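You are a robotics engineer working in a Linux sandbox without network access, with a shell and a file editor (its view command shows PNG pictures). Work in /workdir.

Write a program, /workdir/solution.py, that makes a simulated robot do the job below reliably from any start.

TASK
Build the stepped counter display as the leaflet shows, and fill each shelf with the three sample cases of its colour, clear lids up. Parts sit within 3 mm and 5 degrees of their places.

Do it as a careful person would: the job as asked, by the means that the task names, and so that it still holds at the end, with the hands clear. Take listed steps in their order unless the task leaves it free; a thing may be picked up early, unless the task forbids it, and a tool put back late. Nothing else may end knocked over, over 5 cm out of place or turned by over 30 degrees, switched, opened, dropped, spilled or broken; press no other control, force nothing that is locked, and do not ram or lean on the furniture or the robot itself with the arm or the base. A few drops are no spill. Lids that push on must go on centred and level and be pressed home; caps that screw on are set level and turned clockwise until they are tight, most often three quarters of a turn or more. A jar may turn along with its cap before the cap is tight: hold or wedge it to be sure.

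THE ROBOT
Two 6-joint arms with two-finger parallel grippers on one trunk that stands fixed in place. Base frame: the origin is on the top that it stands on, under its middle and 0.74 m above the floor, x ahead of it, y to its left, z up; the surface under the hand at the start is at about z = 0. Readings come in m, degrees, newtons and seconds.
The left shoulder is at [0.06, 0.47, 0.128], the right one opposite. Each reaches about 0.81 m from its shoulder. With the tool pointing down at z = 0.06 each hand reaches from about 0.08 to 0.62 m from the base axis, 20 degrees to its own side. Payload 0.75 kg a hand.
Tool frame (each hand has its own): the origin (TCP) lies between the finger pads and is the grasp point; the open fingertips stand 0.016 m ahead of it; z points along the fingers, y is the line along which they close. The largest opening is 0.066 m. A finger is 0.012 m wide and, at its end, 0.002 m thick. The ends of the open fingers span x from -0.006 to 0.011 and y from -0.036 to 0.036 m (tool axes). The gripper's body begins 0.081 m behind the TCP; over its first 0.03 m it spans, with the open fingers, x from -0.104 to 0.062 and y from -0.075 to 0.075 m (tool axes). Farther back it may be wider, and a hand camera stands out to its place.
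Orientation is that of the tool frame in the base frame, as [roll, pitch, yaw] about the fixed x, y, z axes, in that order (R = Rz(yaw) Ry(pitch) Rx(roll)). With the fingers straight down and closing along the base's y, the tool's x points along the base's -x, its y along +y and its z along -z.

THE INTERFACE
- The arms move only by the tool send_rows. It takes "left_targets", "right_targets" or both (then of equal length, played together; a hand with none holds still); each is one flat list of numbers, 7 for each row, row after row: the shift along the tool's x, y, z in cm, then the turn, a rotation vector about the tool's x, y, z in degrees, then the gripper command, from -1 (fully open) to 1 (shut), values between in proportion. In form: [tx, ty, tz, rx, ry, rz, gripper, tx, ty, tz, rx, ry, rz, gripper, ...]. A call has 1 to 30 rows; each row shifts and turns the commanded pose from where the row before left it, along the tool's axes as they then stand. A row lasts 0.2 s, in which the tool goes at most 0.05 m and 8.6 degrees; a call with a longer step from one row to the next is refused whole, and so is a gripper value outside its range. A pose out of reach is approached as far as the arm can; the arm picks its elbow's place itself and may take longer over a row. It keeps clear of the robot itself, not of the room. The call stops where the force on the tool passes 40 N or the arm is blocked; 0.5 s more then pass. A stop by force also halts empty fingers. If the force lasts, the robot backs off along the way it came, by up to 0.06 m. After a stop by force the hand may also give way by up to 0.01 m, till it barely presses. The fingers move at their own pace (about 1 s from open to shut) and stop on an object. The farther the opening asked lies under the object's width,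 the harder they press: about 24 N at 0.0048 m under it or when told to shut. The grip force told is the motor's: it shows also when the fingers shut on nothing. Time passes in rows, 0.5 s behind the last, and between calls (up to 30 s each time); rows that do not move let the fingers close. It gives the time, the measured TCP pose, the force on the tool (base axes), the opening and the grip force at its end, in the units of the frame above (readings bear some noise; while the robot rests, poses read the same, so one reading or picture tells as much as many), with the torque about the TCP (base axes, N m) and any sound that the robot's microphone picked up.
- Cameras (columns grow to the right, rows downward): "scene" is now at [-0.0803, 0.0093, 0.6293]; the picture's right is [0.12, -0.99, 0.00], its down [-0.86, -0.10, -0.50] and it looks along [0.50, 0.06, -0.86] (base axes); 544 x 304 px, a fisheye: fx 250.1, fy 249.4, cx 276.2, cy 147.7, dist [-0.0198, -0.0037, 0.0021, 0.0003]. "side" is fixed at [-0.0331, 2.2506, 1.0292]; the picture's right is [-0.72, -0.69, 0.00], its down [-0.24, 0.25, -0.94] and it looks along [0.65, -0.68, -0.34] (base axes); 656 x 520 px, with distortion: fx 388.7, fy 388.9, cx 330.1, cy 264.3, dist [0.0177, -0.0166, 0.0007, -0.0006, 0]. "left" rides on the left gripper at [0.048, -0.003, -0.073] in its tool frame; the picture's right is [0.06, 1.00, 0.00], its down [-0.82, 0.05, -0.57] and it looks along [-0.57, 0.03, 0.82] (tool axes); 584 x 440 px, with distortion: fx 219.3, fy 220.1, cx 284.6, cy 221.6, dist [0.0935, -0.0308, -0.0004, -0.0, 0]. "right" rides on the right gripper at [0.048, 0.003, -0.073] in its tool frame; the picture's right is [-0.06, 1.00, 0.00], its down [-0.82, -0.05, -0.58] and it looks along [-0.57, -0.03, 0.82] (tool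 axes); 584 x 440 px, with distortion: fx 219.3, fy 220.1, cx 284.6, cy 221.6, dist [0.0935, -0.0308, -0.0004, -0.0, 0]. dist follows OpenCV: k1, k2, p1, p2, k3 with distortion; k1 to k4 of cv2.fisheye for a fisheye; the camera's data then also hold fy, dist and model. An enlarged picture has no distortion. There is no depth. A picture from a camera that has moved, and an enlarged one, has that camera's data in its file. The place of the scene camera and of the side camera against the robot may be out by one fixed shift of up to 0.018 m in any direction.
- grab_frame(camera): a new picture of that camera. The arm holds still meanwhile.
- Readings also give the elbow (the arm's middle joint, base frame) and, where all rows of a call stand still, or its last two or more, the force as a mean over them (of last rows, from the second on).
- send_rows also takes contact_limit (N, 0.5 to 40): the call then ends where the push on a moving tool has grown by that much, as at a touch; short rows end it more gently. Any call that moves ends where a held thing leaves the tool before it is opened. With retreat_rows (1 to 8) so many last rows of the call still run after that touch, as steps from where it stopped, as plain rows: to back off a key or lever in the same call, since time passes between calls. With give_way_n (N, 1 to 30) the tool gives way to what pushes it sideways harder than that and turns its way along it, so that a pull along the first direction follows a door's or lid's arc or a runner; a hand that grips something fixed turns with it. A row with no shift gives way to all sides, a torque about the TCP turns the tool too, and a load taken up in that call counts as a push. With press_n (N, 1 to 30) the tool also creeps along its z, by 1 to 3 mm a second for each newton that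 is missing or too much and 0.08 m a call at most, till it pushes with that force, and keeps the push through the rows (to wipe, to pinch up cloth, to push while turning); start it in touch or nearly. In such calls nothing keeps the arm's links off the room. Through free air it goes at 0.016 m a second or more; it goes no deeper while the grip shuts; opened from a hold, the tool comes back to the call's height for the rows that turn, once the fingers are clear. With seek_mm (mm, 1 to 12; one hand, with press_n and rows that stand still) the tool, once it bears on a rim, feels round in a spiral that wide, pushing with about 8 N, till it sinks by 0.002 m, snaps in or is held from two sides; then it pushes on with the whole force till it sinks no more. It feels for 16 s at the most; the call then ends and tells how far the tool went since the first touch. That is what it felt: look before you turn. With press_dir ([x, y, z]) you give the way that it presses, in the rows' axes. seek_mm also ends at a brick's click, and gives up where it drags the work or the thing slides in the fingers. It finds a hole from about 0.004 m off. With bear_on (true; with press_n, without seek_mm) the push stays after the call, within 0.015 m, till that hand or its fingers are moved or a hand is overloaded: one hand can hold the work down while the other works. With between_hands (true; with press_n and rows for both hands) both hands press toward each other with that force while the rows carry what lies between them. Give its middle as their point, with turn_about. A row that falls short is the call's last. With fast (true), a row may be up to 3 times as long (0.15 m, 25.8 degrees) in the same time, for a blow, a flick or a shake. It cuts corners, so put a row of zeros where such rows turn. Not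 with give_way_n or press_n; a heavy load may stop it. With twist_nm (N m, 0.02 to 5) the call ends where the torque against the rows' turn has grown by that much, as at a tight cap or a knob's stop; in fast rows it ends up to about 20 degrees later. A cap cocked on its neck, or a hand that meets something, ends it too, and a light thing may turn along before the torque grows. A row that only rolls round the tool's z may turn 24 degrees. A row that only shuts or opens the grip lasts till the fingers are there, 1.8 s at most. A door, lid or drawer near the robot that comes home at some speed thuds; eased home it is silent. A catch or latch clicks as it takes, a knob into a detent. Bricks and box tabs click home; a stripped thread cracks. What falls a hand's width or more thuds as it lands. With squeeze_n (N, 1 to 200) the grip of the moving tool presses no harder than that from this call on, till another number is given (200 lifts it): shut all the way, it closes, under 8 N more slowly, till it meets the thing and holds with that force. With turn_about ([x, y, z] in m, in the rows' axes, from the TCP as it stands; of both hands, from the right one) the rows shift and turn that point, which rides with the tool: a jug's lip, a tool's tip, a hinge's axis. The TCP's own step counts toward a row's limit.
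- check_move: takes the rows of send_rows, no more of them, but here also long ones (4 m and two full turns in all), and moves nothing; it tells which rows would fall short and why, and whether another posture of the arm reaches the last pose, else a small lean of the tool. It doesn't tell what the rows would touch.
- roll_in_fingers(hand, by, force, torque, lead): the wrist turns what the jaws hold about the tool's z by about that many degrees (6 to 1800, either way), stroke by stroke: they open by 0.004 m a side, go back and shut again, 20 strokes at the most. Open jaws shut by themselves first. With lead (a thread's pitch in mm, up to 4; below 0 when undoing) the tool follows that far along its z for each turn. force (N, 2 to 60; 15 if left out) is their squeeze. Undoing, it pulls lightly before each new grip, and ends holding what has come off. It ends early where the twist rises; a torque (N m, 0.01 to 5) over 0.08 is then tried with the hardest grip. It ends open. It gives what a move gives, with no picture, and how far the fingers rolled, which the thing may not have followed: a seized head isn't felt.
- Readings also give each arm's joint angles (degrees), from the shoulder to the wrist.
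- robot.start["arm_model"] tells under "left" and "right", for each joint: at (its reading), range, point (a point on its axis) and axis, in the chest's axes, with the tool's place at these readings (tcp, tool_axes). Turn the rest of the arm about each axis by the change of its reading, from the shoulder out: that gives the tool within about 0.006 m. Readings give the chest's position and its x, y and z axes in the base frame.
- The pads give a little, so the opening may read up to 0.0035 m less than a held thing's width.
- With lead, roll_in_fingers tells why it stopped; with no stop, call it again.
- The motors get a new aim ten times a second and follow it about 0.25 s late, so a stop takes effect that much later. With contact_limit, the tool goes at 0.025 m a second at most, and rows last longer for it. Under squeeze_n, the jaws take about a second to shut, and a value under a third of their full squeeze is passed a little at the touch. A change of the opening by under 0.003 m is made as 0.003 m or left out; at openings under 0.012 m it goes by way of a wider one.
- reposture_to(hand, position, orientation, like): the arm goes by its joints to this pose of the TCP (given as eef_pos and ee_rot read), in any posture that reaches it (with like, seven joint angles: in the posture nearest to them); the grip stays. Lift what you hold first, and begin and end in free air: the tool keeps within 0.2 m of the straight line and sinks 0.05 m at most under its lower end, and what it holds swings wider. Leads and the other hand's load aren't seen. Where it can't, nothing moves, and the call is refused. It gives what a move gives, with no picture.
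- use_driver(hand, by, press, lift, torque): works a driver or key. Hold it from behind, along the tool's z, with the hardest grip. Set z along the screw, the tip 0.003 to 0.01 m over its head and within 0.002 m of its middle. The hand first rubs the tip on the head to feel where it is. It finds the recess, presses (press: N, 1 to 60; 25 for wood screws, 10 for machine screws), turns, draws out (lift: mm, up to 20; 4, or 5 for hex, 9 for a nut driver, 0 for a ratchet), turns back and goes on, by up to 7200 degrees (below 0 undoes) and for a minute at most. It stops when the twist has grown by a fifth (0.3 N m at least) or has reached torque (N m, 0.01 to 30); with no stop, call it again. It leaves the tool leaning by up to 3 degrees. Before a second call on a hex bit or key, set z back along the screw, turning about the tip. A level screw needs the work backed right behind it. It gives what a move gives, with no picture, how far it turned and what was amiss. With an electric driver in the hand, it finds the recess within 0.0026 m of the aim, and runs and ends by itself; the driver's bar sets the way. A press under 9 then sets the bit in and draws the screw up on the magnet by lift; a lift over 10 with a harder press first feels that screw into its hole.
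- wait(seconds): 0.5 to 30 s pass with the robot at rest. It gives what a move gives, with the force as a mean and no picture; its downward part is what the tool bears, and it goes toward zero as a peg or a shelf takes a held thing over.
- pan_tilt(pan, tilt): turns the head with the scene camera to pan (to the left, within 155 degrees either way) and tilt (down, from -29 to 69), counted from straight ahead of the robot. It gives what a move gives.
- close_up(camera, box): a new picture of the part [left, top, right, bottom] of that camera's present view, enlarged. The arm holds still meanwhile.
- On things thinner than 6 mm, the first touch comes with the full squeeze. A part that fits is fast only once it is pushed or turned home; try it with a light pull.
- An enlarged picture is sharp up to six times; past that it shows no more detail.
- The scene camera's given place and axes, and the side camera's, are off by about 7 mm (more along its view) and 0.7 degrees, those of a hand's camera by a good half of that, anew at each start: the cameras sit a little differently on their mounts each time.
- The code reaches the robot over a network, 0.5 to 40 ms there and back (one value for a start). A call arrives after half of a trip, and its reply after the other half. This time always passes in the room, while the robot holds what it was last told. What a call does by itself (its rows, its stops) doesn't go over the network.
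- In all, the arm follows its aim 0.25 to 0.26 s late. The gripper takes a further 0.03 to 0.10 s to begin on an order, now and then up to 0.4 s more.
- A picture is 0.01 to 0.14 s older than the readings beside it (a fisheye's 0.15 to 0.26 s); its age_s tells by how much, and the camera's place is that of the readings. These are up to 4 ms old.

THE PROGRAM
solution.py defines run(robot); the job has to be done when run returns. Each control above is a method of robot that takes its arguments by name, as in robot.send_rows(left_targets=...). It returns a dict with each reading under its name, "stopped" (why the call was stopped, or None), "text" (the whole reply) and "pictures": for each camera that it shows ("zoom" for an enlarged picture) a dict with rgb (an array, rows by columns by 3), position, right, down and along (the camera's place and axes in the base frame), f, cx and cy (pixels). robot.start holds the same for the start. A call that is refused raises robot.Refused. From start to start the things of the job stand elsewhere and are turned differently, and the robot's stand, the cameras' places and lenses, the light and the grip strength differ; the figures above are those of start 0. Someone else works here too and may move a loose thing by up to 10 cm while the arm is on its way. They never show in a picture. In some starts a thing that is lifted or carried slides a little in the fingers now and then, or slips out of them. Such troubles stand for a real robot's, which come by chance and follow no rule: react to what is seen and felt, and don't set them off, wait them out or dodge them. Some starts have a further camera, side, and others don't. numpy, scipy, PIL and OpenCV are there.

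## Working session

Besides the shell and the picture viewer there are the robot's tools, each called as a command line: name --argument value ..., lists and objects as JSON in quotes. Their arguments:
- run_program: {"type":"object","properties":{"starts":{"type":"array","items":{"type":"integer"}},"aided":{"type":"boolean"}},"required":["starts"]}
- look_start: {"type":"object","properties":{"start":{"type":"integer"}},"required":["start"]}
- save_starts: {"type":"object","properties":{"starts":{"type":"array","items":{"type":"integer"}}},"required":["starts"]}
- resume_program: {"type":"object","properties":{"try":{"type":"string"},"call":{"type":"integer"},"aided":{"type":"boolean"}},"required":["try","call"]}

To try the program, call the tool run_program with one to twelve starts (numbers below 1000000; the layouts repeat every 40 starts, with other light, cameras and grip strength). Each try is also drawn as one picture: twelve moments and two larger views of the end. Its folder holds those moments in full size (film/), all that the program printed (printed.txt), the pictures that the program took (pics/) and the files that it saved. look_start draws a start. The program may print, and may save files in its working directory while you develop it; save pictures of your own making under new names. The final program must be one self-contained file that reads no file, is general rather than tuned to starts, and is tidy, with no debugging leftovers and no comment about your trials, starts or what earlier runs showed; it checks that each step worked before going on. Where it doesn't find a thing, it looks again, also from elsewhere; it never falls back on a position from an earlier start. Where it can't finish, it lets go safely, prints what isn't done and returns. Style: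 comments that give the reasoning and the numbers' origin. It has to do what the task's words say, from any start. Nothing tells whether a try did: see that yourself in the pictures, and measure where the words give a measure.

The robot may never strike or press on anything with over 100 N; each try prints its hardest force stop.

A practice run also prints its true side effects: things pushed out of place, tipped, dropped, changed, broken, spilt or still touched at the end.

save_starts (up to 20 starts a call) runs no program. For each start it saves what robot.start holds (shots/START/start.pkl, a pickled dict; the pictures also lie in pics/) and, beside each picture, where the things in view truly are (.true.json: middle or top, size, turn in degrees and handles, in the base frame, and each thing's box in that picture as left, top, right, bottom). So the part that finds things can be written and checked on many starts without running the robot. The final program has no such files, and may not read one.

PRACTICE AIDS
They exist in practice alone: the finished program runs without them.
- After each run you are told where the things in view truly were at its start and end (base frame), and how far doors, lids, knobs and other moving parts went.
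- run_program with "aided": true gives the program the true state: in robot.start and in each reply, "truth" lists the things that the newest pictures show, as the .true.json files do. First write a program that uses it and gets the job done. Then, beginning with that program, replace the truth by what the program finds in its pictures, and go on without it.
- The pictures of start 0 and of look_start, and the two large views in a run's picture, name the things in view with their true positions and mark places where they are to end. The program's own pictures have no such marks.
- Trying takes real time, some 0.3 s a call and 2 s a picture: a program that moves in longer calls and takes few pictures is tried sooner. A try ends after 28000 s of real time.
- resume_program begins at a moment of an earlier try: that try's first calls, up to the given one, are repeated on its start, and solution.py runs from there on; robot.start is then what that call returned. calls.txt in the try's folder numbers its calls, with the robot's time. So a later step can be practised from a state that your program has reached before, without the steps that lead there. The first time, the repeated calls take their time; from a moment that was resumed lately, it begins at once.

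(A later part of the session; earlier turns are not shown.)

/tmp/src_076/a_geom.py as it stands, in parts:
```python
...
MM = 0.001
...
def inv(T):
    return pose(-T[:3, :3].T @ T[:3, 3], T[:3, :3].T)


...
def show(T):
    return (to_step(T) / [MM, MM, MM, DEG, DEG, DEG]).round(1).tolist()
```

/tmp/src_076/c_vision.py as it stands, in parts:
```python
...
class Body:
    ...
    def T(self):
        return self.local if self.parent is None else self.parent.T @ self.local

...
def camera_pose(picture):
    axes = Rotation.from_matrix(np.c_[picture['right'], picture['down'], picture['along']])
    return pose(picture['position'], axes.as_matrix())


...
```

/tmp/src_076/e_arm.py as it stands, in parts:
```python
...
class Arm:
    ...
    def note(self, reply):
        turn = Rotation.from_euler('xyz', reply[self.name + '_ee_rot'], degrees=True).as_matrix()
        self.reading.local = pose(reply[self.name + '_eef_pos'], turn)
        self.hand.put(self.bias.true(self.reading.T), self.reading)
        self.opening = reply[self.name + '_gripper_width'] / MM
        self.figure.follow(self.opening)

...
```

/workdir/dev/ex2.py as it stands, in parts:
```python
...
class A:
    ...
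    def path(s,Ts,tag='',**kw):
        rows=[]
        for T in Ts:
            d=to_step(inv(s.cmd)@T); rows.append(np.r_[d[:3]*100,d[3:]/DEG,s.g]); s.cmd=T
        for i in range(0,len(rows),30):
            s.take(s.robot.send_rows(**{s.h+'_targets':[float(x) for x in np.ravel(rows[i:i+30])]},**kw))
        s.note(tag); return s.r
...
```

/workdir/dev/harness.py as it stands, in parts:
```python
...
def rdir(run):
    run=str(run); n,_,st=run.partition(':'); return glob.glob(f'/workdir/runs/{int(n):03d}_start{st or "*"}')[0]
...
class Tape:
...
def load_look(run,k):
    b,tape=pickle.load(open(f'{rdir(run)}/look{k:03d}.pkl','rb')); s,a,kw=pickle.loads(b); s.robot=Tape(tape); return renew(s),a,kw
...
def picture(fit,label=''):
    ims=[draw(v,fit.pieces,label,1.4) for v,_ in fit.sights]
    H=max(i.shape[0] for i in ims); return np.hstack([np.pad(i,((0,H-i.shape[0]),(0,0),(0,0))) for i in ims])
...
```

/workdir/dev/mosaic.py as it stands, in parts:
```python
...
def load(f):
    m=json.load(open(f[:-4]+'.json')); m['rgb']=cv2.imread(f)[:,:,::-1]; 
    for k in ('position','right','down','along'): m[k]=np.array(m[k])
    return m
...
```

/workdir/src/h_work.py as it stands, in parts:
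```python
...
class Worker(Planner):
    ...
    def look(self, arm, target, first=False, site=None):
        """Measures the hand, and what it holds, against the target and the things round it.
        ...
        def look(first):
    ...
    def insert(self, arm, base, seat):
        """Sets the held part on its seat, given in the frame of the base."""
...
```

View /workdir/dev/v/t.png

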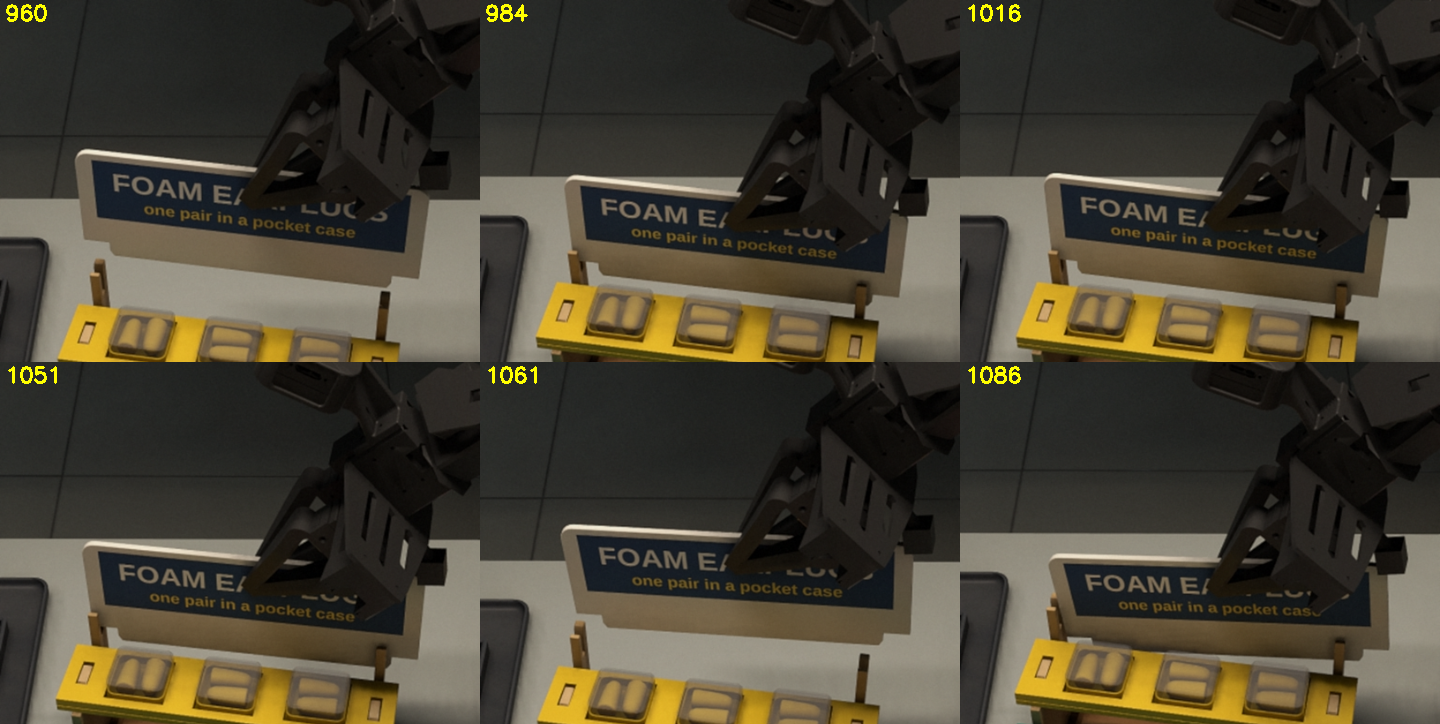

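run_program --starts '[30]'

```text
start 30: the program ran to its end; ended at 1085 s after 1007 calls; force stops 0; side effects: none; picture: runs/082_start30/film.png
truly, at the start (base frame, m): display plinth middle [0.541, 0.016, 0.011], turned 168.0 degrees; stepped cheek middle [0.53, 0.187, 0.055], turned 90.0 degrees; stepped cheek middle [0.53, 0.235, 0.055], turned 90.0 degrees; display shelf middle [0.551, -0.285, 0.009], turned 76.0 degrees; sample case middle [0.53, 0.345, 0.013], turned 83.0 degrees; sample case middle [0.605, 0.285, 0.013], turned 83.0 degrees; sample case middle [0.363, 0.309, 0.009], turned -8.0 degrees; display shelf middle [0.479, -0.267, 0.009], turned 76.0 degrees; sample case middle [0.605, 0.405, 0.013], turned 93.0 degrees; sample case middle [0.455, 0.285, 0.013], turned 93.0 degrees; sample case middle [0.453, 0.402, 0.013], turned 79.0 degrees; display shelf middle [0.623, -0.303, 0.009], turned 76.0 degrees; sample case middle [0.426, 0.338, 0.013], turned 99.0 degrees; sample case middle [0.53, 0.405, 0.013], turned 88.0 degrees; sample case middle [0.605, 0.345, 0.013], turned 88.0 degrees; header sign middle [0.419, -0.252, 0.042], turned 76.0 degrees
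truly, at the end (base frame, m): display plinth middle [0.434, 0.025, 0.011], turned 81.0 degrees; stepped cheek middle [0.421, -0.062, 0.06], turned -99.0 degrees; stepped cheek middle [0.448, 0.112, 0.06], turned -99.0 degrees; display shelf middle [0.376, 0.034, 0.038], turned 81.0 degrees; sample case middle [0.385, 0.086, 0.046], turned 171.0 degrees; sample case middle [0.377, 0.033, 0.046], turned 81.0 degrees; sample case middle [0.368, -0.02, 0.046], turned -9.0 degrees; display shelf middle [0.427, 0.026, 0.06], turned 81.0 degrees; sample case middle [0.436, 0.079, 0.068], turned 172.0 degrees; sample case middle [0.428, 0.025, 0.068], turned 171.0 degrees; sample case middle [0.419, -0.027, 0.068], turned 171.0 degrees; display shelf middle [0.479, 0.018, 0.082], turned 81.0 degrees; sample case middle [0.487, 0.071, 0.09], turned 81.0 degrees; sample case middle [0.471, -0.035, 0.09], turned 171.0 degrees; sample case middle [0.478, 0.018, 0.09], turned 170.0 degrees; header sign middle [0.511, 0.013, 0.119], turned 81.0 degrees
Trying again: the shelf is not where it was
The display is built and filled.
```

```bash
cd /workdir/dev; sed -n '/FILL header/,$p' ../runs/082_start30/log.txt | grep -v "steer" | sed 's/, / /g' | cut -c1-220 | head -40; cat ../runs/081_start30/pics/951_zoom.json | head -c 900; echo; sed -n '/^class Fit/,$p' ../src/c_vision.py
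```

```text
FILL header blue [-77.0 0.0 81.0] right 0.82 [413.9 -255.4 4.0 0.0 0.0 165.5] [0.0 8.1 66.5 100.8 100.8 -41.8]
   ov 92 after call 865
look right header q0.85 all0.73 [[78 82]]  by [1.1 0.2 -0.4 0.0 -0.2 -0.1] 
   ov 93 after call 868
look right header q0.82 all0.81 [[57 57]]  by [-0.7 -0.5 -0.5 -0.1 0.3 -0.0] 
at header [0.5 0.9 0.1 0.1 0.5 -0.2]
opening 2.8
lifted 2.8 [413.8 -255.5 38.2 -0.9 0.3 165.7]
   ov 94 after call 877
look right plinth q0.66 all0.68 [[244 245] [7 9] [97 97]] held0.77 by [0.0 0.2 -0.6 -0.1 -0.1 0.1] [0.2 0.1 -1.6 0.4 0.1 -0.2]
  seen [3.4 2.0 52.6 0.4 0.6 -0.0]
   ov 95 after call 885
look right plinth q0.65 all0.67 [[249 249] [9 10] [110 110]] held0.76 by [0.1 -0.6 0.5 -0.0 -0.0 0.0] [0.1 0.0 -1.5 0.5 0.1 -0.2]
  seen [0.5 -0.6 39.1 -0.1 -0.1 0.2]
  lower [0.4 0.6 7.5] [0.4 -0.2 7.4] [0.3 -0.5 6.9] [0.4 -0.2 3.9] [0.5 -0.5 3.0] [0.4 -0.3 2.3] [0.4 -0.3 -0.3]
   ov 96 after call 911
look right plinth q0.66 all0.67 [[279 279] [8 10] [165 165]] held0.75 by [-0.6 0.1 0.1 0.1 0.0 -0.1] [0.2 0.0 -1.6 0.7 0.1 -0.4]
  seen [0.3 -0.5 -0.0 0.1 0.3 -0.1]
   ov 97 after call 918
look right header q0.57 all0.64 [[277 277] [116 116] [78 86]]  by [0.3 0.0 -0.4 0.2 -0.2 -0.2] 
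PLACED header blue [-2.9 -0.5  1.1] 6.2
STATE 19 call 922
FILL header blue [-77.0 0.0 81.0] left 0.76 [515.8 7.7 81.8 -9.0 1.6 170.4] [-0.0 -48.1 66.5 -100.8 100.8 41.8]
   ov 98 after call 924
look left header q0.69 all0.69 [[271 271] [166 166] [114 132]]  by [-0.1 0.1 0.7 -0.2 0.0 0.0] 
PLACED header blue [-3.7 -0.8  0.6] 7.9
   ov 99 after call 929
look left header q0.78 all0.69 [[256 256] [142 142] [136 136]]  by [0.2 -0.1 -0.1 -0.1 -0.1 0.0] 
   ov 100 after call 940
look left header q0.74 all0.66 [[258 258] [158 158] [72 101]]  by [0.2 0.6 -0.7 0.0 0.0 -0.1] 
at header [-0.4 0.1 -0.5 -0.3 -0.1 0.7]
opening 2.8
lifted 2.8 [511.3 7.7 119.9 -2.9 0.0 170.2]
   ov 101 after call 952
look left plinth q0.68 all0.69 [[264 264] [88 89] [193 193]] held0.73 by [-0.1 -0.5 -0.6 -0.1 -0.0 -0.0] [-0.1 0.1 0.2 0.2 0.0 -0.0]
  seen [1.8 -3.5 47.5 -0.4 -0.5 -0.0]
   ov 102 after call 960
look left plinth q0.68 all0.69 [[258 258] [89 89] [187 187]] held0.73 by [0.1 0.1 0.1 -0.0 0.0 0.0] [-0.1 0.0 -0.1 0.1 -0.0 0.1]
  seen [0.2 0.1 43.4 0.4 0.7 -0.2]
  lower [-0.0 0.7 12.9] [0.2 0.3 10.0] [0.7 0.3 7.3] [0.9 0.2 5.6] [0.8 0.6 4.8] [0.3 0.5 3.4] [0.5 0.3 0.7]
{"position": [-0.0613, -0.0001, 0.6508], "right": [-0.0006, -1.0, 0.0], "down": [-0.7192, 0.0004, -0.6948], "along": [0.6948, -0.0004, -0.7192], "f": 1453.7, "cx": 279.2, "cy": 411.1, "age_s": 0.174}
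class Fit:
    """Moves the free bodies till the edges of the given ones lie on the edges in the views.

    sights: (view, bodies) pairs. free: {body: spread of its pose as it is believed now}; a spread is six standard
    deviations or a root of their covariance.
    """
    NOISE = 1.0  # pixels; more than the grain gives, as the errors along an edge are not independent

    def __init__(self, sights, free, blockers):
        self.sights, self.free, self.blockers = sights, list(free), blockers
        self.believed = self.state()
        self.weight = np.linalg.inv(block_diag(*(s @ s.T if s.ndim > 1 else np.diag(s ** 2) for s in free.values())))
        self.pieces = []

    def state(self):
        return [node.local for node in self.free]

    def restore(self, state):
        for node, local in zip(self.free, state):
            node.local = local

    def drift(self):
        return np.concatenate([to_step(inv(a) @ b) for a, b in zip(self.believed, self.state())])

    def cut(self, sights, border=4):
        pieces = [Pieces(view, body, self.blockers, border) for view, bodies in sights for body in bodies
                  if len(body.shape.edges)]
        return [p for p in pieces if len(p.points)]

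    def solve(self, rows, misses, weights):
        normal = self.weight.copy()
        pull = -self.weight @ self.drift()
        for row, miss, weight in zip(rows, misses, weights):
            normal += (row.T * weight) @ row
            pull += (row.T * weight) @ miss
        steps = np.linalg.solve(normal, pull).reshape(-1, 6)
        self.restore([local @ from_step(step) for local, step in zip(self.state(), steps)])

    def refine(self, stages=((8, 3.5), (5, 1.8), (3, 1.0)), sights=None):
        for width, tolerance in stages:
            self.pieces = self.cut(sights or self.sights)
            for p in self.pieces:
                p.scan(width)
            rows = [np.einsum('ni,nij->nj', p.normal, p.slopes(self.free)) for p in self.pieces]
            for _ in range(5):
                found = [p.match(tolerance) for p in self.pieces]
                self.solve(rows, [m for m, _ in found], [w / (self.NOISE * tolerance) ** 2 for _, w in found])
        return self

    def tally(self, *bodies):
        """How much edge (in pieces) was found where it should be, and how much should be there, of these bodies or all."""
        pieces = [p for p in self.pieces if not bodies or p.body in bodies]
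        return sum(p.match(1.0)[1].sum() for p in pieces), sum(p.length.sum() for p in pieces)

    def quality(self, *bodies):
        found, expected = self.tally(*bodies)
        return found / (expected + 3)

    def merit(self, factor=1):
        """Edge that shows counts for the present poses; edge that does not, and the way from the belief, against."""
        found, expected = self.tally()
        return factor * (found - 0.2 * expected) - 0.5 * self.drift() @ self.weight @ self.drift()

    def search(self, view, bodies, radius, starts=None, paint=None, judge=lambda: 1, keep=5):
        """For a first guess that is up to radius pixels off: from each start, slides the edges over the
        picture; then refines the best few matches and keeps the one that shows the most edge.

        paint: how well each pixel suits the last of the bodies. judge: a factor on a refined match's merit.
        """
        r = int(radius) // 2
        maps = [np.pad(m, 2 * r + 2) for m in view.edge_maps]
        if paint is not None:
            paint = np.pad(paint[::2, ::2].astype(np.float32), 2 * r + 2)

        def window(image, pixel):
            u, v = (np.round(pixel.clip(-2 * r, view.size + 2 * r) / 2).astype(int) + r + 2).tolist()
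            return image[v:v + 2 * r + 1, u:u + 2 * r + 1]

        guesses = []
        for start in starts or [self.state()]:
            self.restore(start)
            pieces = self.cut([(view, bodies)], border=-r)
            if not pieces:
                continue
            for p in pieces:
                p.aim()
            pixels, kinds, lengths = (np.concatenate([getattr(p, a) for p in pieces]) for a in ('origin', 'kind', 'length'))
            score = sum((window(maps[kind], pixel) - 0.04) * length for pixel, kind, length in zip(pixels, kinds, lengths))
            if paint is not None:
                dots = view.project(carry(bodies[-1].T, bodies[-1].shape.painted))
                score *= 0.1 + np.mean([window(paint, dot) for dot in dots[::len(dots) // 30 + 1]], 0)
            peaks = np.argwhere(score == cv2.dilate(score, np.ones((5, 5))))
            for v, u in peaks[np.argsort(-score[tuple(peaks.T)])[:keep]]:
                guesses.append((score[v, u], start, pieces, pixels + 2 * np.array([u - r, v - r])))
        results, tried = [(-np.inf, self.believed, self.believed)], []
        for _, start, pieces, target in sorted(guesses, key=lambda guess: -guess[0])[:5 * keep]:
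            self.believed = start
            self.restore(start)
            for _ in range(3):
                rows = np.concatenate([p.slopes(self.free) for p in pieces]).reshape(2 * len(target), -1)
                miss = target - np.concatenate([p.pixels() for p in pieces])
                self.solve([rows], [miss.ravel()], [np.full(miss.size, 2.0 / len(target))])
            outline = np.concatenate([view.project(carry(body.T, body.shape.corners)) for body in bodies])
            if any(np.median(norm(outline - other)) < 4 for other in tried):
                continue
            tried.append(outline)
            self.refine(((12, 5.0), (8, 3.0), (4, 1.3)), [(view, bodies)])
            results.append((self.merit(judge()), start, self.state()))
            if len(tried) == keep:
                break
        _, self.believed, best = max(results, key=lambda result: result[0])
        self.restore(best)
        return self

    def hunt(self, keep=8):
        """For a first guess as rough as its spread: scores many random poses on the edge maps, lets the
        best climb by ever smaller random steps, refines the few highest and keeps the one with the most edge."""
        pieces = self.cut(self.sights, border=-10)
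        self.results = []  # DBG
        if not pieces:
            return self
        thinning = sum(len(p.points) for p in pieces) // 400 + 1
        scorers = [p.scorer(self.free, thinning) for p in pieces]
        slopes = np.concatenate([p.slopes(self.free) for p in pieces])
        stiffness = np.einsum('nij,nik->jk', slopes, slopes) / len(slopes)
        random, count = np.random.default_rng(0), len(self.weight)
        steps = np.zeros((1, count))
        # Pixels that a step moves the edges by, blur of the maps, tries from each pose, poses kept.
        for stride, blur, tries, kept in ((999, 3, 16000, 150), (5, 2, 40, 100), (3, 1, 40, 60), (2, 0, 40, 40), (1, 0, 40, 40)):
            scatter = np.linalg.inv(self.weight + stiffness / stride ** 2)
            moves = np.r_[random.multivariate_normal(np.zeros(count), scatter, tries - 1), np.zeros((1, count))]
            tried = (steps[:, None] + moves).reshape(-1, count)
            scores = sum(score(tried, blur) for score in scorers) - 0.3 * (tried @ self.weight * tried).sum(1)
            best = scores.reshape(-1, tries).argmax(1) + tries * np.arange(len(steps)) if len(steps) > 1 else np.arange(tries)
            steps = tried[best[np.argsort(-scores[best])[:kept]]]
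        start, chosen, results = self.state(), [], []
        for step in [np.zeros(count), *steps]:
            if len(chosen) < keep and all((step - other) @ stiffness @ (step - other) > 6 for other in chosen):
                chosen.append(step)
                self.restore([local @ from_step(s) for local, s in zip(start, step.reshape(-1, 6))])
                results.append((self.refine(((6, 2.5), (4, 1.3))).merit(), self.state()))
        self.results = [round(float(results[0][0])), round(float(max(r[0] for r in results)))]  # DBG
        self.restore(max(results, key=lambda result: result[0])[1])
        return self
```

```bash
cd /workdir/dev; cat > replay.py <<'E'
import sys,json,glob; sys.path.insert(0,'/workdir/dev')
from harness import *
from i_build import *
import a_geom
def pic(run,n):
    f=glob.glob(f'{rdir(run)}/pics/{n:03d}_*.png')[0]; m=json.load(open(f[:-3]+'json')); m['rgb']=cv2.imread(f)[:,:,::-1].copy(); return m
class Fake:
    def __init__(s,run,ns,arm,width,ref):
        s.p=[pic(run,n) for n in ns]; s.arm=arm; s.width=width
        s.T=camera_pose(s.p[0])@inv(ref)
    def wait(s,**k):
        n=s.arm.name; return {n+'_eef_pos':s.T[:3,3],n+'_ee_rot':Rotation.from_matrix(s.T[:3,:3]).as_euler('xyz',degrees=True),n+'_gripper_width':s.width*MM}
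    def close_up(s,**k): return {'pictures':{'zoom':s.p.pop(0)}}
def ref_of(s,arm):
    t=Tape(s.robot.t); arm.note(t.wait()); return inv(arm.reading.T)@camera_pose(t.close_up()['pictures']['zoom'])
E
cat > t_rep.py <<'E'
from replay import *
import h_work; h_work.log=print
for k,n in ((92,933),(93,940)):
    s,a,kw=load_look('82:30',k); arm,h=a[:2]; ref=ref_of(s,arm); print('dev hand in header',show(inv(h.T)@arm.hand.T))
    s.robot=Fake('81:30',[n],arm,arm.opening,ref); f=s.look(*a); print(' failed try',show(inv(h.T)@arm.hand.T),show(h.T))
s,a,kw=load_look('82:30',94); arm=a[0]; ref=ref_of(s,arm); ims=[]; base,seat=s.carrying
for i,n in enumerate((950,959,983,991,1015,1024,1050,1060,1085)):
    s.robot=Fake('81:30',[n,n+1,n+2],arm,arm.opening,ref); f=s.look(arm,a[1],i==0,a[3]); print(n,show(inv(base.T@seat)@arm.held.T))
    if i in(0,2,8): ims.append(picture(f,str(n)))
W=max(i.shape[1] for i in ims); cv2.imwrite('/workdir/dev/v/t.png',cv2.resize(np.vstack([np.pad(i,((0,0),(0,W-i.shape[1]),(0,0))) for i in ims]),None,fx=.75,fy=.75))
E
cd v; PYTHONPATH=.. python3 ../t_rep.py 2>&1 | sed 's/, / /g' | cut -c1-200
```

```text
Traceback (most recent call last):
  File "/workdir/dev/v/../t_rep.py" line 1 in <module>
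    from replay import *
  File "/workdir/dev/replay.py" line 2 in <module>
    from harness import *
  File "/workdir/dev/harness.py" line 3 in <module>
    import c_vision
  File "/workdir/src/c_vision.py" line 1 in <module>
    from a_geom import *
  File "/workdir/src/a_geom.py" line 5 in <module>
    import cv2
ModuleNotFoundError: No module named 'cv2'
```

```bash
cd /workdir/dev/v; python3 ../t_rep.py 2>&1 | sed 's/, / /g' | cut -c1-200
```

```text
dev hand in header [-0.2 8.6 115.9 100.9 101.4 -41.8]
look right header q0.67 all0.69 [[77 77]]  by [2.8 -0.1 0.1 0.0 -0.8 -0.1] 
 failed try [2.0 11.7 114.3 100.1 101.1 -42.5] [414.3 -255.5 4.0 -0.0 0.0 165.2]
dev hand in header [-1.0 8.5 89.6 100.9 101.2 -42.3]
look right header q0.73 all0.77 [[63 63]]  by [1.7 -0.3 0.6 -0.1 -0.6 -0.1] 
 failed try [0.2 7.8 89.5 101.3 100.8 -42.2] [414.3 -255.5 4.0 -0.0 0.0 165.1]
look right plinth q0.65 all0.65 [[233 234] [5 14] [94 94]] held0.58 by [-0.5 0.2 -0.0 -0.1 -0.0 0.1] [-0.3 0.1 2.2 0.3 -0.3 -0.4]
950 [3.2 -3.3 54.8 -0.8 1.1 -0.0]
look right plinth q0.65 all0.65 [[259 259] [14 15] [111 111]] held0.62 by [0.5 -0.4 0.5 -0.1 -0.1 -0.0] [-3.9 0.0 5.6 0.5 -0.2 -0.3]
959 [-0.2 -3.7 42.7 -0.5 0.3 -0.0]
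look right plinth q0.66 all0.66 [[277 277] [10 13] [145 145]] held0.62 by [-0.2 0.1 -0.2 0.2 -0.1 -0.0] [-4.2 -0.0 6.1 0.5 0.6 -0.2]
983 [-0.2 -0.3 9.4 0.2 0.4 -0.2]
look right plinth q0.65 all0.65 [[259 259] [12 13] [112 112]] held0.61 by [-0.2 -0.2 0.1 -0.2 0.0 -0.0] [-4.0 -0.0 5.9 0.5 0.6 -0.2]
991 [-0.3 -0.9 41.0 -0.2 0.1 0.2]
look right plinth q0.66 all0.66 [[274 274] [9 12] [144 144]] held0.64 by [0.2 -0.0 0.1 0.1 -0.0 0.0] [-4.3 0.0 6.1 0.5 1.0 -0.3]
1015 [-0.0 -1.0 10.3 -0.4 0.5 -0.1]
look right plinth q0.66 all0.66 [[250 250] [10 12] [112 112]] held0.61 by [0.0 0.7 -0.6 -0.2 0.1 -0.0] [-4.1 -0.0 5.8 0.4 1.0 -0.2]
1024 [-0.9 1.5 44.6 -0.0 0.1 -0.1]
look right plinth q0.65 all0.63 [[271 271] [4 54] [127 128] [126 126] [126 126]] held0.51 by [0.3 -0.5 0.7 0.1 -0.1 0.1] [-2.1 -0.6 5.8 -0.3 -1.8 0.4]
1050 [0.5 -4.7 7.3 -4.0 -0.3 -0.2]
look right plinth q0.63 all0.60 [[249 249] [0 66] [97 98] [98 98] [99 99]] held0.49 by [-0.3 -0.1 -0.7 -0.2 -0.0 -0.2] [-0.1 -0.6 8.5 -0.3 -1.0 0.4]
1060 [-1.0 0.2 36.0 -0.3 0.2 0.1]
look right plinth q0.65 all0.64 [[276 277] [3 75] [138 138]] held0.56 by [0.2 0.1 0.2 0.2 0.0 0.3] [1.3 -0.7 10.0 -0.3 -1.7 0.6]
1085 [-0.8 3.7 -4.8 1.5 -0.1 -0.6]
```

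View /workdir/dev/v/t.png

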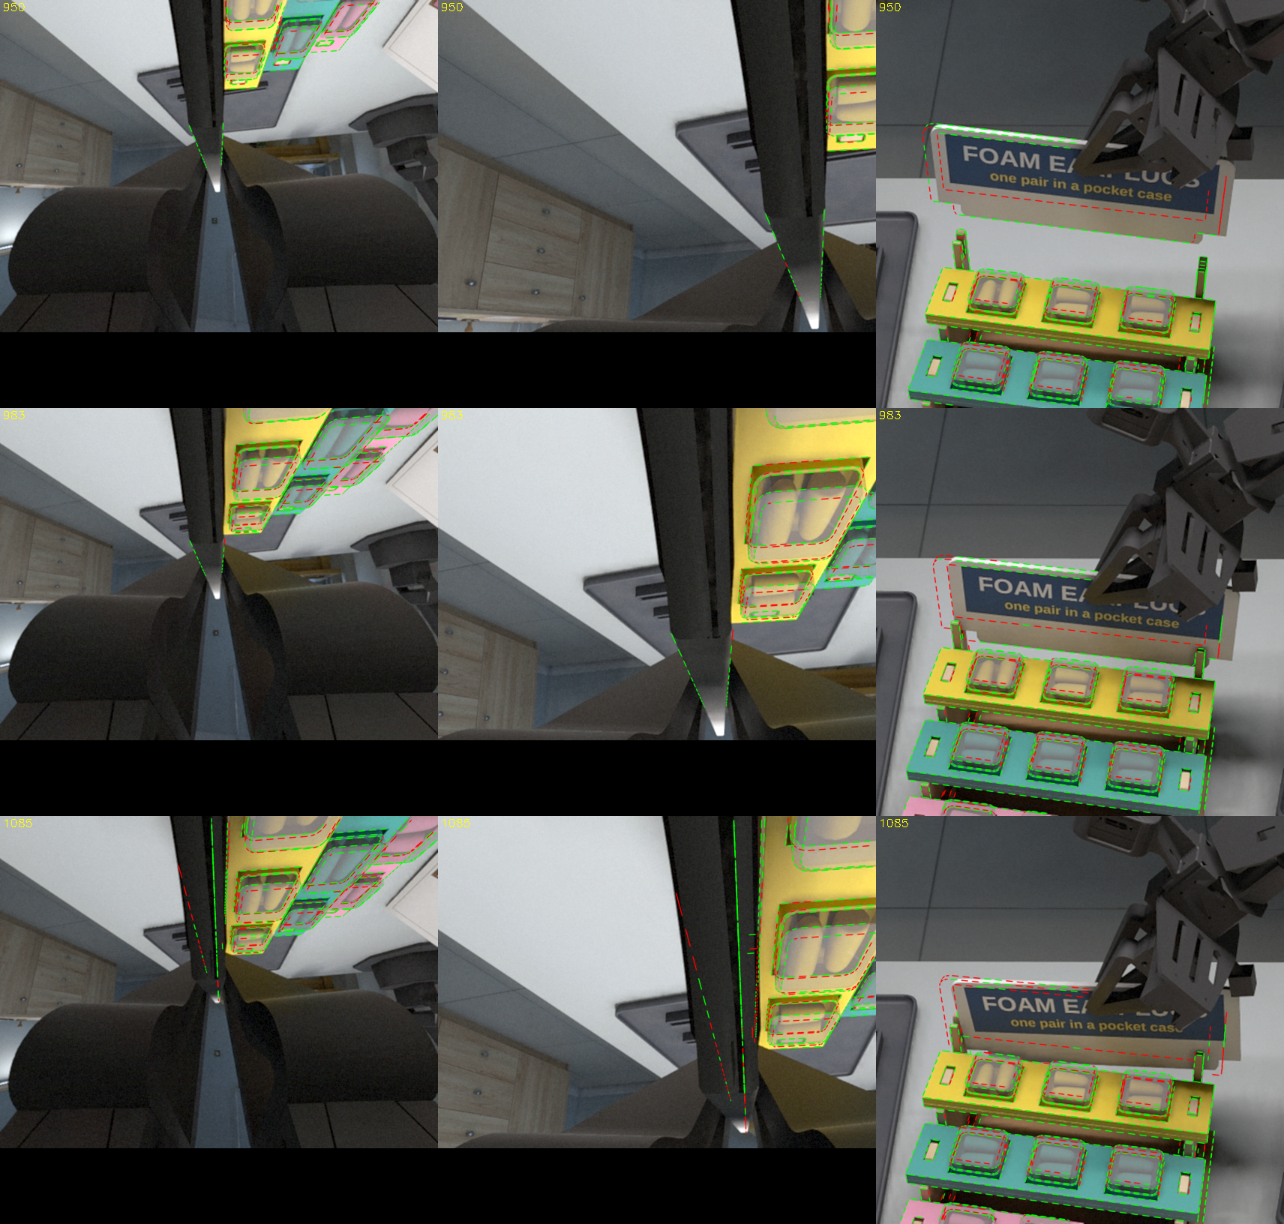

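```bash
cd /workdir/dev; grep -h "PLACED header" ../runs/0{70,72,77,82,68,75}_*/log.txt | tr '\n' ';' | sed 's/PLACED header blue//g'; echo; python3 -c "
import cv2,numpy as np
ims=[cv2.imread(f'/workdir/runs/082_start30/ov{k:03d}.jpg') for k in (97,98)]
W=max(i.shape[1] for i in ims); cv2.imwrite('v/t.png',np.vstack([np.pad(i,((0,0),(0,W-i.shape[1]),(0,0))) for i in ims]))"; sed -n '/^class Pieces/,/^class Fit/p' ../src/c_vision.py
```

```text
 [-0.2 -0.5  0. ] 0.5; [1.4 1.6 0.2] 2.9; [-0.8 -1.3  0.7] 0.2; [-0.  -0.4  0.2] 0.5; [-0.9  0.2  1.2] 0.9; [-0.6  0.6  0.7] 0.4; [ 0.   0.9 -0.1] 0.6; [-0.1  1.1  0.5] 0.3; [0.  0.5 0.7] 0.3; [-0.5  0.4  0.9] 0.4; [-0.2  0.6 -0.2] 0.3; [-0.1 -0.6  0.7] 0.3; [-0.6  0.9  0.2] 0.3; [ 0.2 -0.1 -0.3] 0.7; [-0.8 -0.6  1.2] 0.6; [-2.9 -0.5  1.1] 6.2; [-3.7 -0.8  0.6] 7.9; [-0.3  0.6 -0.3] 1.0; [-0.3 -0.1  0.5] 0.5; [-0.5 -0.6  0.4] 0.5; [0.7 0.6 0. ] 0.4; [-0.6  1.1  0.2] 0.3; [ 0.2  0.4 -0.2] 0.6;
class Pieces:
    """The short pieces of one body's edges that a view should show."""
    LENGTH = 16  # pixels

    def __init__(self, view, body, blockers, border=4):
        self.view, self.body = view, body
        eye = view.camera.T
        ends = carry(body.T, body.shape.edges)
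        along = np.linspace(0, 1, 9)[:, None]
        probes = ends[:, None, 0] * (1 - along) + ends[:, None, 1] * along
        depth = carry(inv(eye), probes)[..., 2].clip(0.04).min(1)
        count = np.ceil(norm(ends[:, 1] - ends[:, 0]) * view.f / depth / self.LENGTH).astype(int).clip(1, 60)
        self.edge = np.repeat(np.arange(len(count)), count)
        self.share = 1 / count[self.edge]
        self.part = (np.arange(len(self.edge)) - (np.cumsum(count) - count)[self.edge] + 0.5) * self.share
        self.place(body.shape.edges)
        points, reach = carry(body.T, self.points), self.half @ body.T[:3, :3].T
        pixels = view.project(points)
        keep = (carry(inv(eye), points)[:, 2] > 0.02) & (pixels > border).all(1) & (pixels < view.size - border).all(1)
        keep &= norm(view.project(points + reach) - pixels) > 1.5
        ends = np.concatenate([(points + side * reach)[keep] for side in (-0.7, 0.7)])
        keep[keep] = ~hidden(ends, view.camera, blockers).reshape(2, -1).any(0)
        self.edge, self.part, self.share = self.edge[keep], self.part[keep], self.share[keep]
        self.place(body.shape.edges)

    def place(self, edges):
        a, b = edges[self.edge, 0], edges[self.edge, 1]
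        self.points, self.half = a + (b - a) * self.part[:, None], (b - a) * self.share[:, None] / 2

    def pixels(self):
        return self.view.project(carry(self.body.T, self.points))

    def aim(self):
        self.origin = self.pixels()
        self.reach = self.view.project(carry(self.body.T, self.points + self.half)) - self.origin
        self.normal = unit(self.reach)[:, ::-1] * [1, -1]
        self.kind = np.round(np.arctan2(*self.normal.T[::-1]) / DEG / 15).astype(int) % 12  # which edge map it is on
        self.length = np.minimum(2 * norm(self.reach) / self.LENGTH, 1)

    def scan(self, width):
        """Finds the steps of colour across each piece, to a fraction of a pixel."""
        self.aim()
        across = np.arange(-width - 4, width + 5)
        line = self.origin[:, None] + self.normal[:, None] * across[:, None]
        profile = np.mean([self.view.sample(self.view.log, line + t * self.reach[:, None])
                           for t in np.linspace(-0.8, 0.8, 9)], 0)
        step = norm(gaussian_filter1d(profile, 1.0, axis=1, order=1))
        before, here, after = step[:, 2:-4], step[:, 3:-3], step[:, 4:-2]
        self.offsets = across[3:-3] + 0.5 * (before - after) / np.minimum(before - 2 * here + after, -1e-9)
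        # A crisp edge stands out from its flanks; the soft edge of a shadow does not.
        crisp = here - 0.5 * np.minimum(step[:, :-6], step[:, 6:])
        peak = (here >= before) & (here > after)
        self.clarity = np.where(peak, crisp ** 2 / (crisp ** 2 + 0.014 ** 2), 0)
        self.offsets = np.where(peak, self.offsets, 1e3)
        if self.body.colour and self.body.T[2, 2] > 0.8:  # the light comes from above
            rich = self.body.shape.rich_side[self.edge] * MM
            side = ((self.view.project(carry(self.body.T, self.points + rich)) - self.origin) * self.normal).sum(1)
            rise = gaussian_filter1d(np.exp(profile) @ TINT[self.body.colour], 1.0, axis=1, order=1)[:, 3:-3]
            self.clarity[rise * side[:, None] < -1e-3] *= 0.15

    def match(self, tolerance):
        """For each piece the way to the likeliest step, and how much that counts."""
        miss = self.offsets - ((self.pixels() - self.origin) * self.normal).sum(1)[:, None]
        merit = self.clarity * np.exp(-0.5 * (miss / tolerance) ** 2)
        best = (np.arange(len(miss)), merit.argmax(1))
        return np.where(merit[best] > 1e-4, miss[best], 0), merit[best] * self.length

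    def motions(self, free):
        """The pieces in the camera's frame, and how they move there with each free pose: pieces x 3 x (6 a pose)."""
        eye = self.view.camera.T
        points = carry(self.body.T, self.points)
        motions = np.zeros((len(points), 3, 6 * len(free)))
        for k, node in enumerate(free):
            sign = self.body.rides_on(node) - self.view.camera.rides_on(node)
            if sign:
                shift = sign * eye[:3, :3].T @ node.T[:3, :3]
                motions[..., 6 * k:6 * k + 3] = shift
                motions[..., 6 * k + 3:6 * k + 6] = np.cross(carry(inv(node.T), points)[:, None], shift)
        return carry(inv(eye), points), motions

    def slopes(self, free):
        """How the pieces move in the picture with each free pose."""
        points, motions = self.motions(free)
        x, y, z = points.T
        return np.stack([np.c_[1 / z, 0 * z, -x / z ** 2], np.c_[0 * z, 1 / z, -y / z ** 2]], 1) * self.view.f @ motions

    def scorer(self, free, thinning):
        """A function that tells, for many steps of the free poses at once, about how many pieces would lie on an edge."""
        self.aim()
        view = self.view
        points, motions, kinds, lengths = (column[::thinning] for column in (*self.motions(free), self.kind, self.length))

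        def score(steps, blur):
            maps = view.blurred_maps(blur)
            x, y, z = np.moveaxis(np.float32(points[..., None]) + np.float32(motions) @ np.float32(steps.T), 1, 0)
            scale = np.float32(view.f / 2) / np.maximum(z, 0.01)
            u, v = ((a * scale + np.float32(centre / 2 + 1.5)).astype(np.int32).clip(0, size - 1)
                    for a, centre, size in zip((x, y), view.centre, maps.shape[:0:-1]))
            return 3 * thinning * lengths @ maps[kinds[:, None], v, u]  # the maps are about a third on an edge
        return score


class Fit:
```

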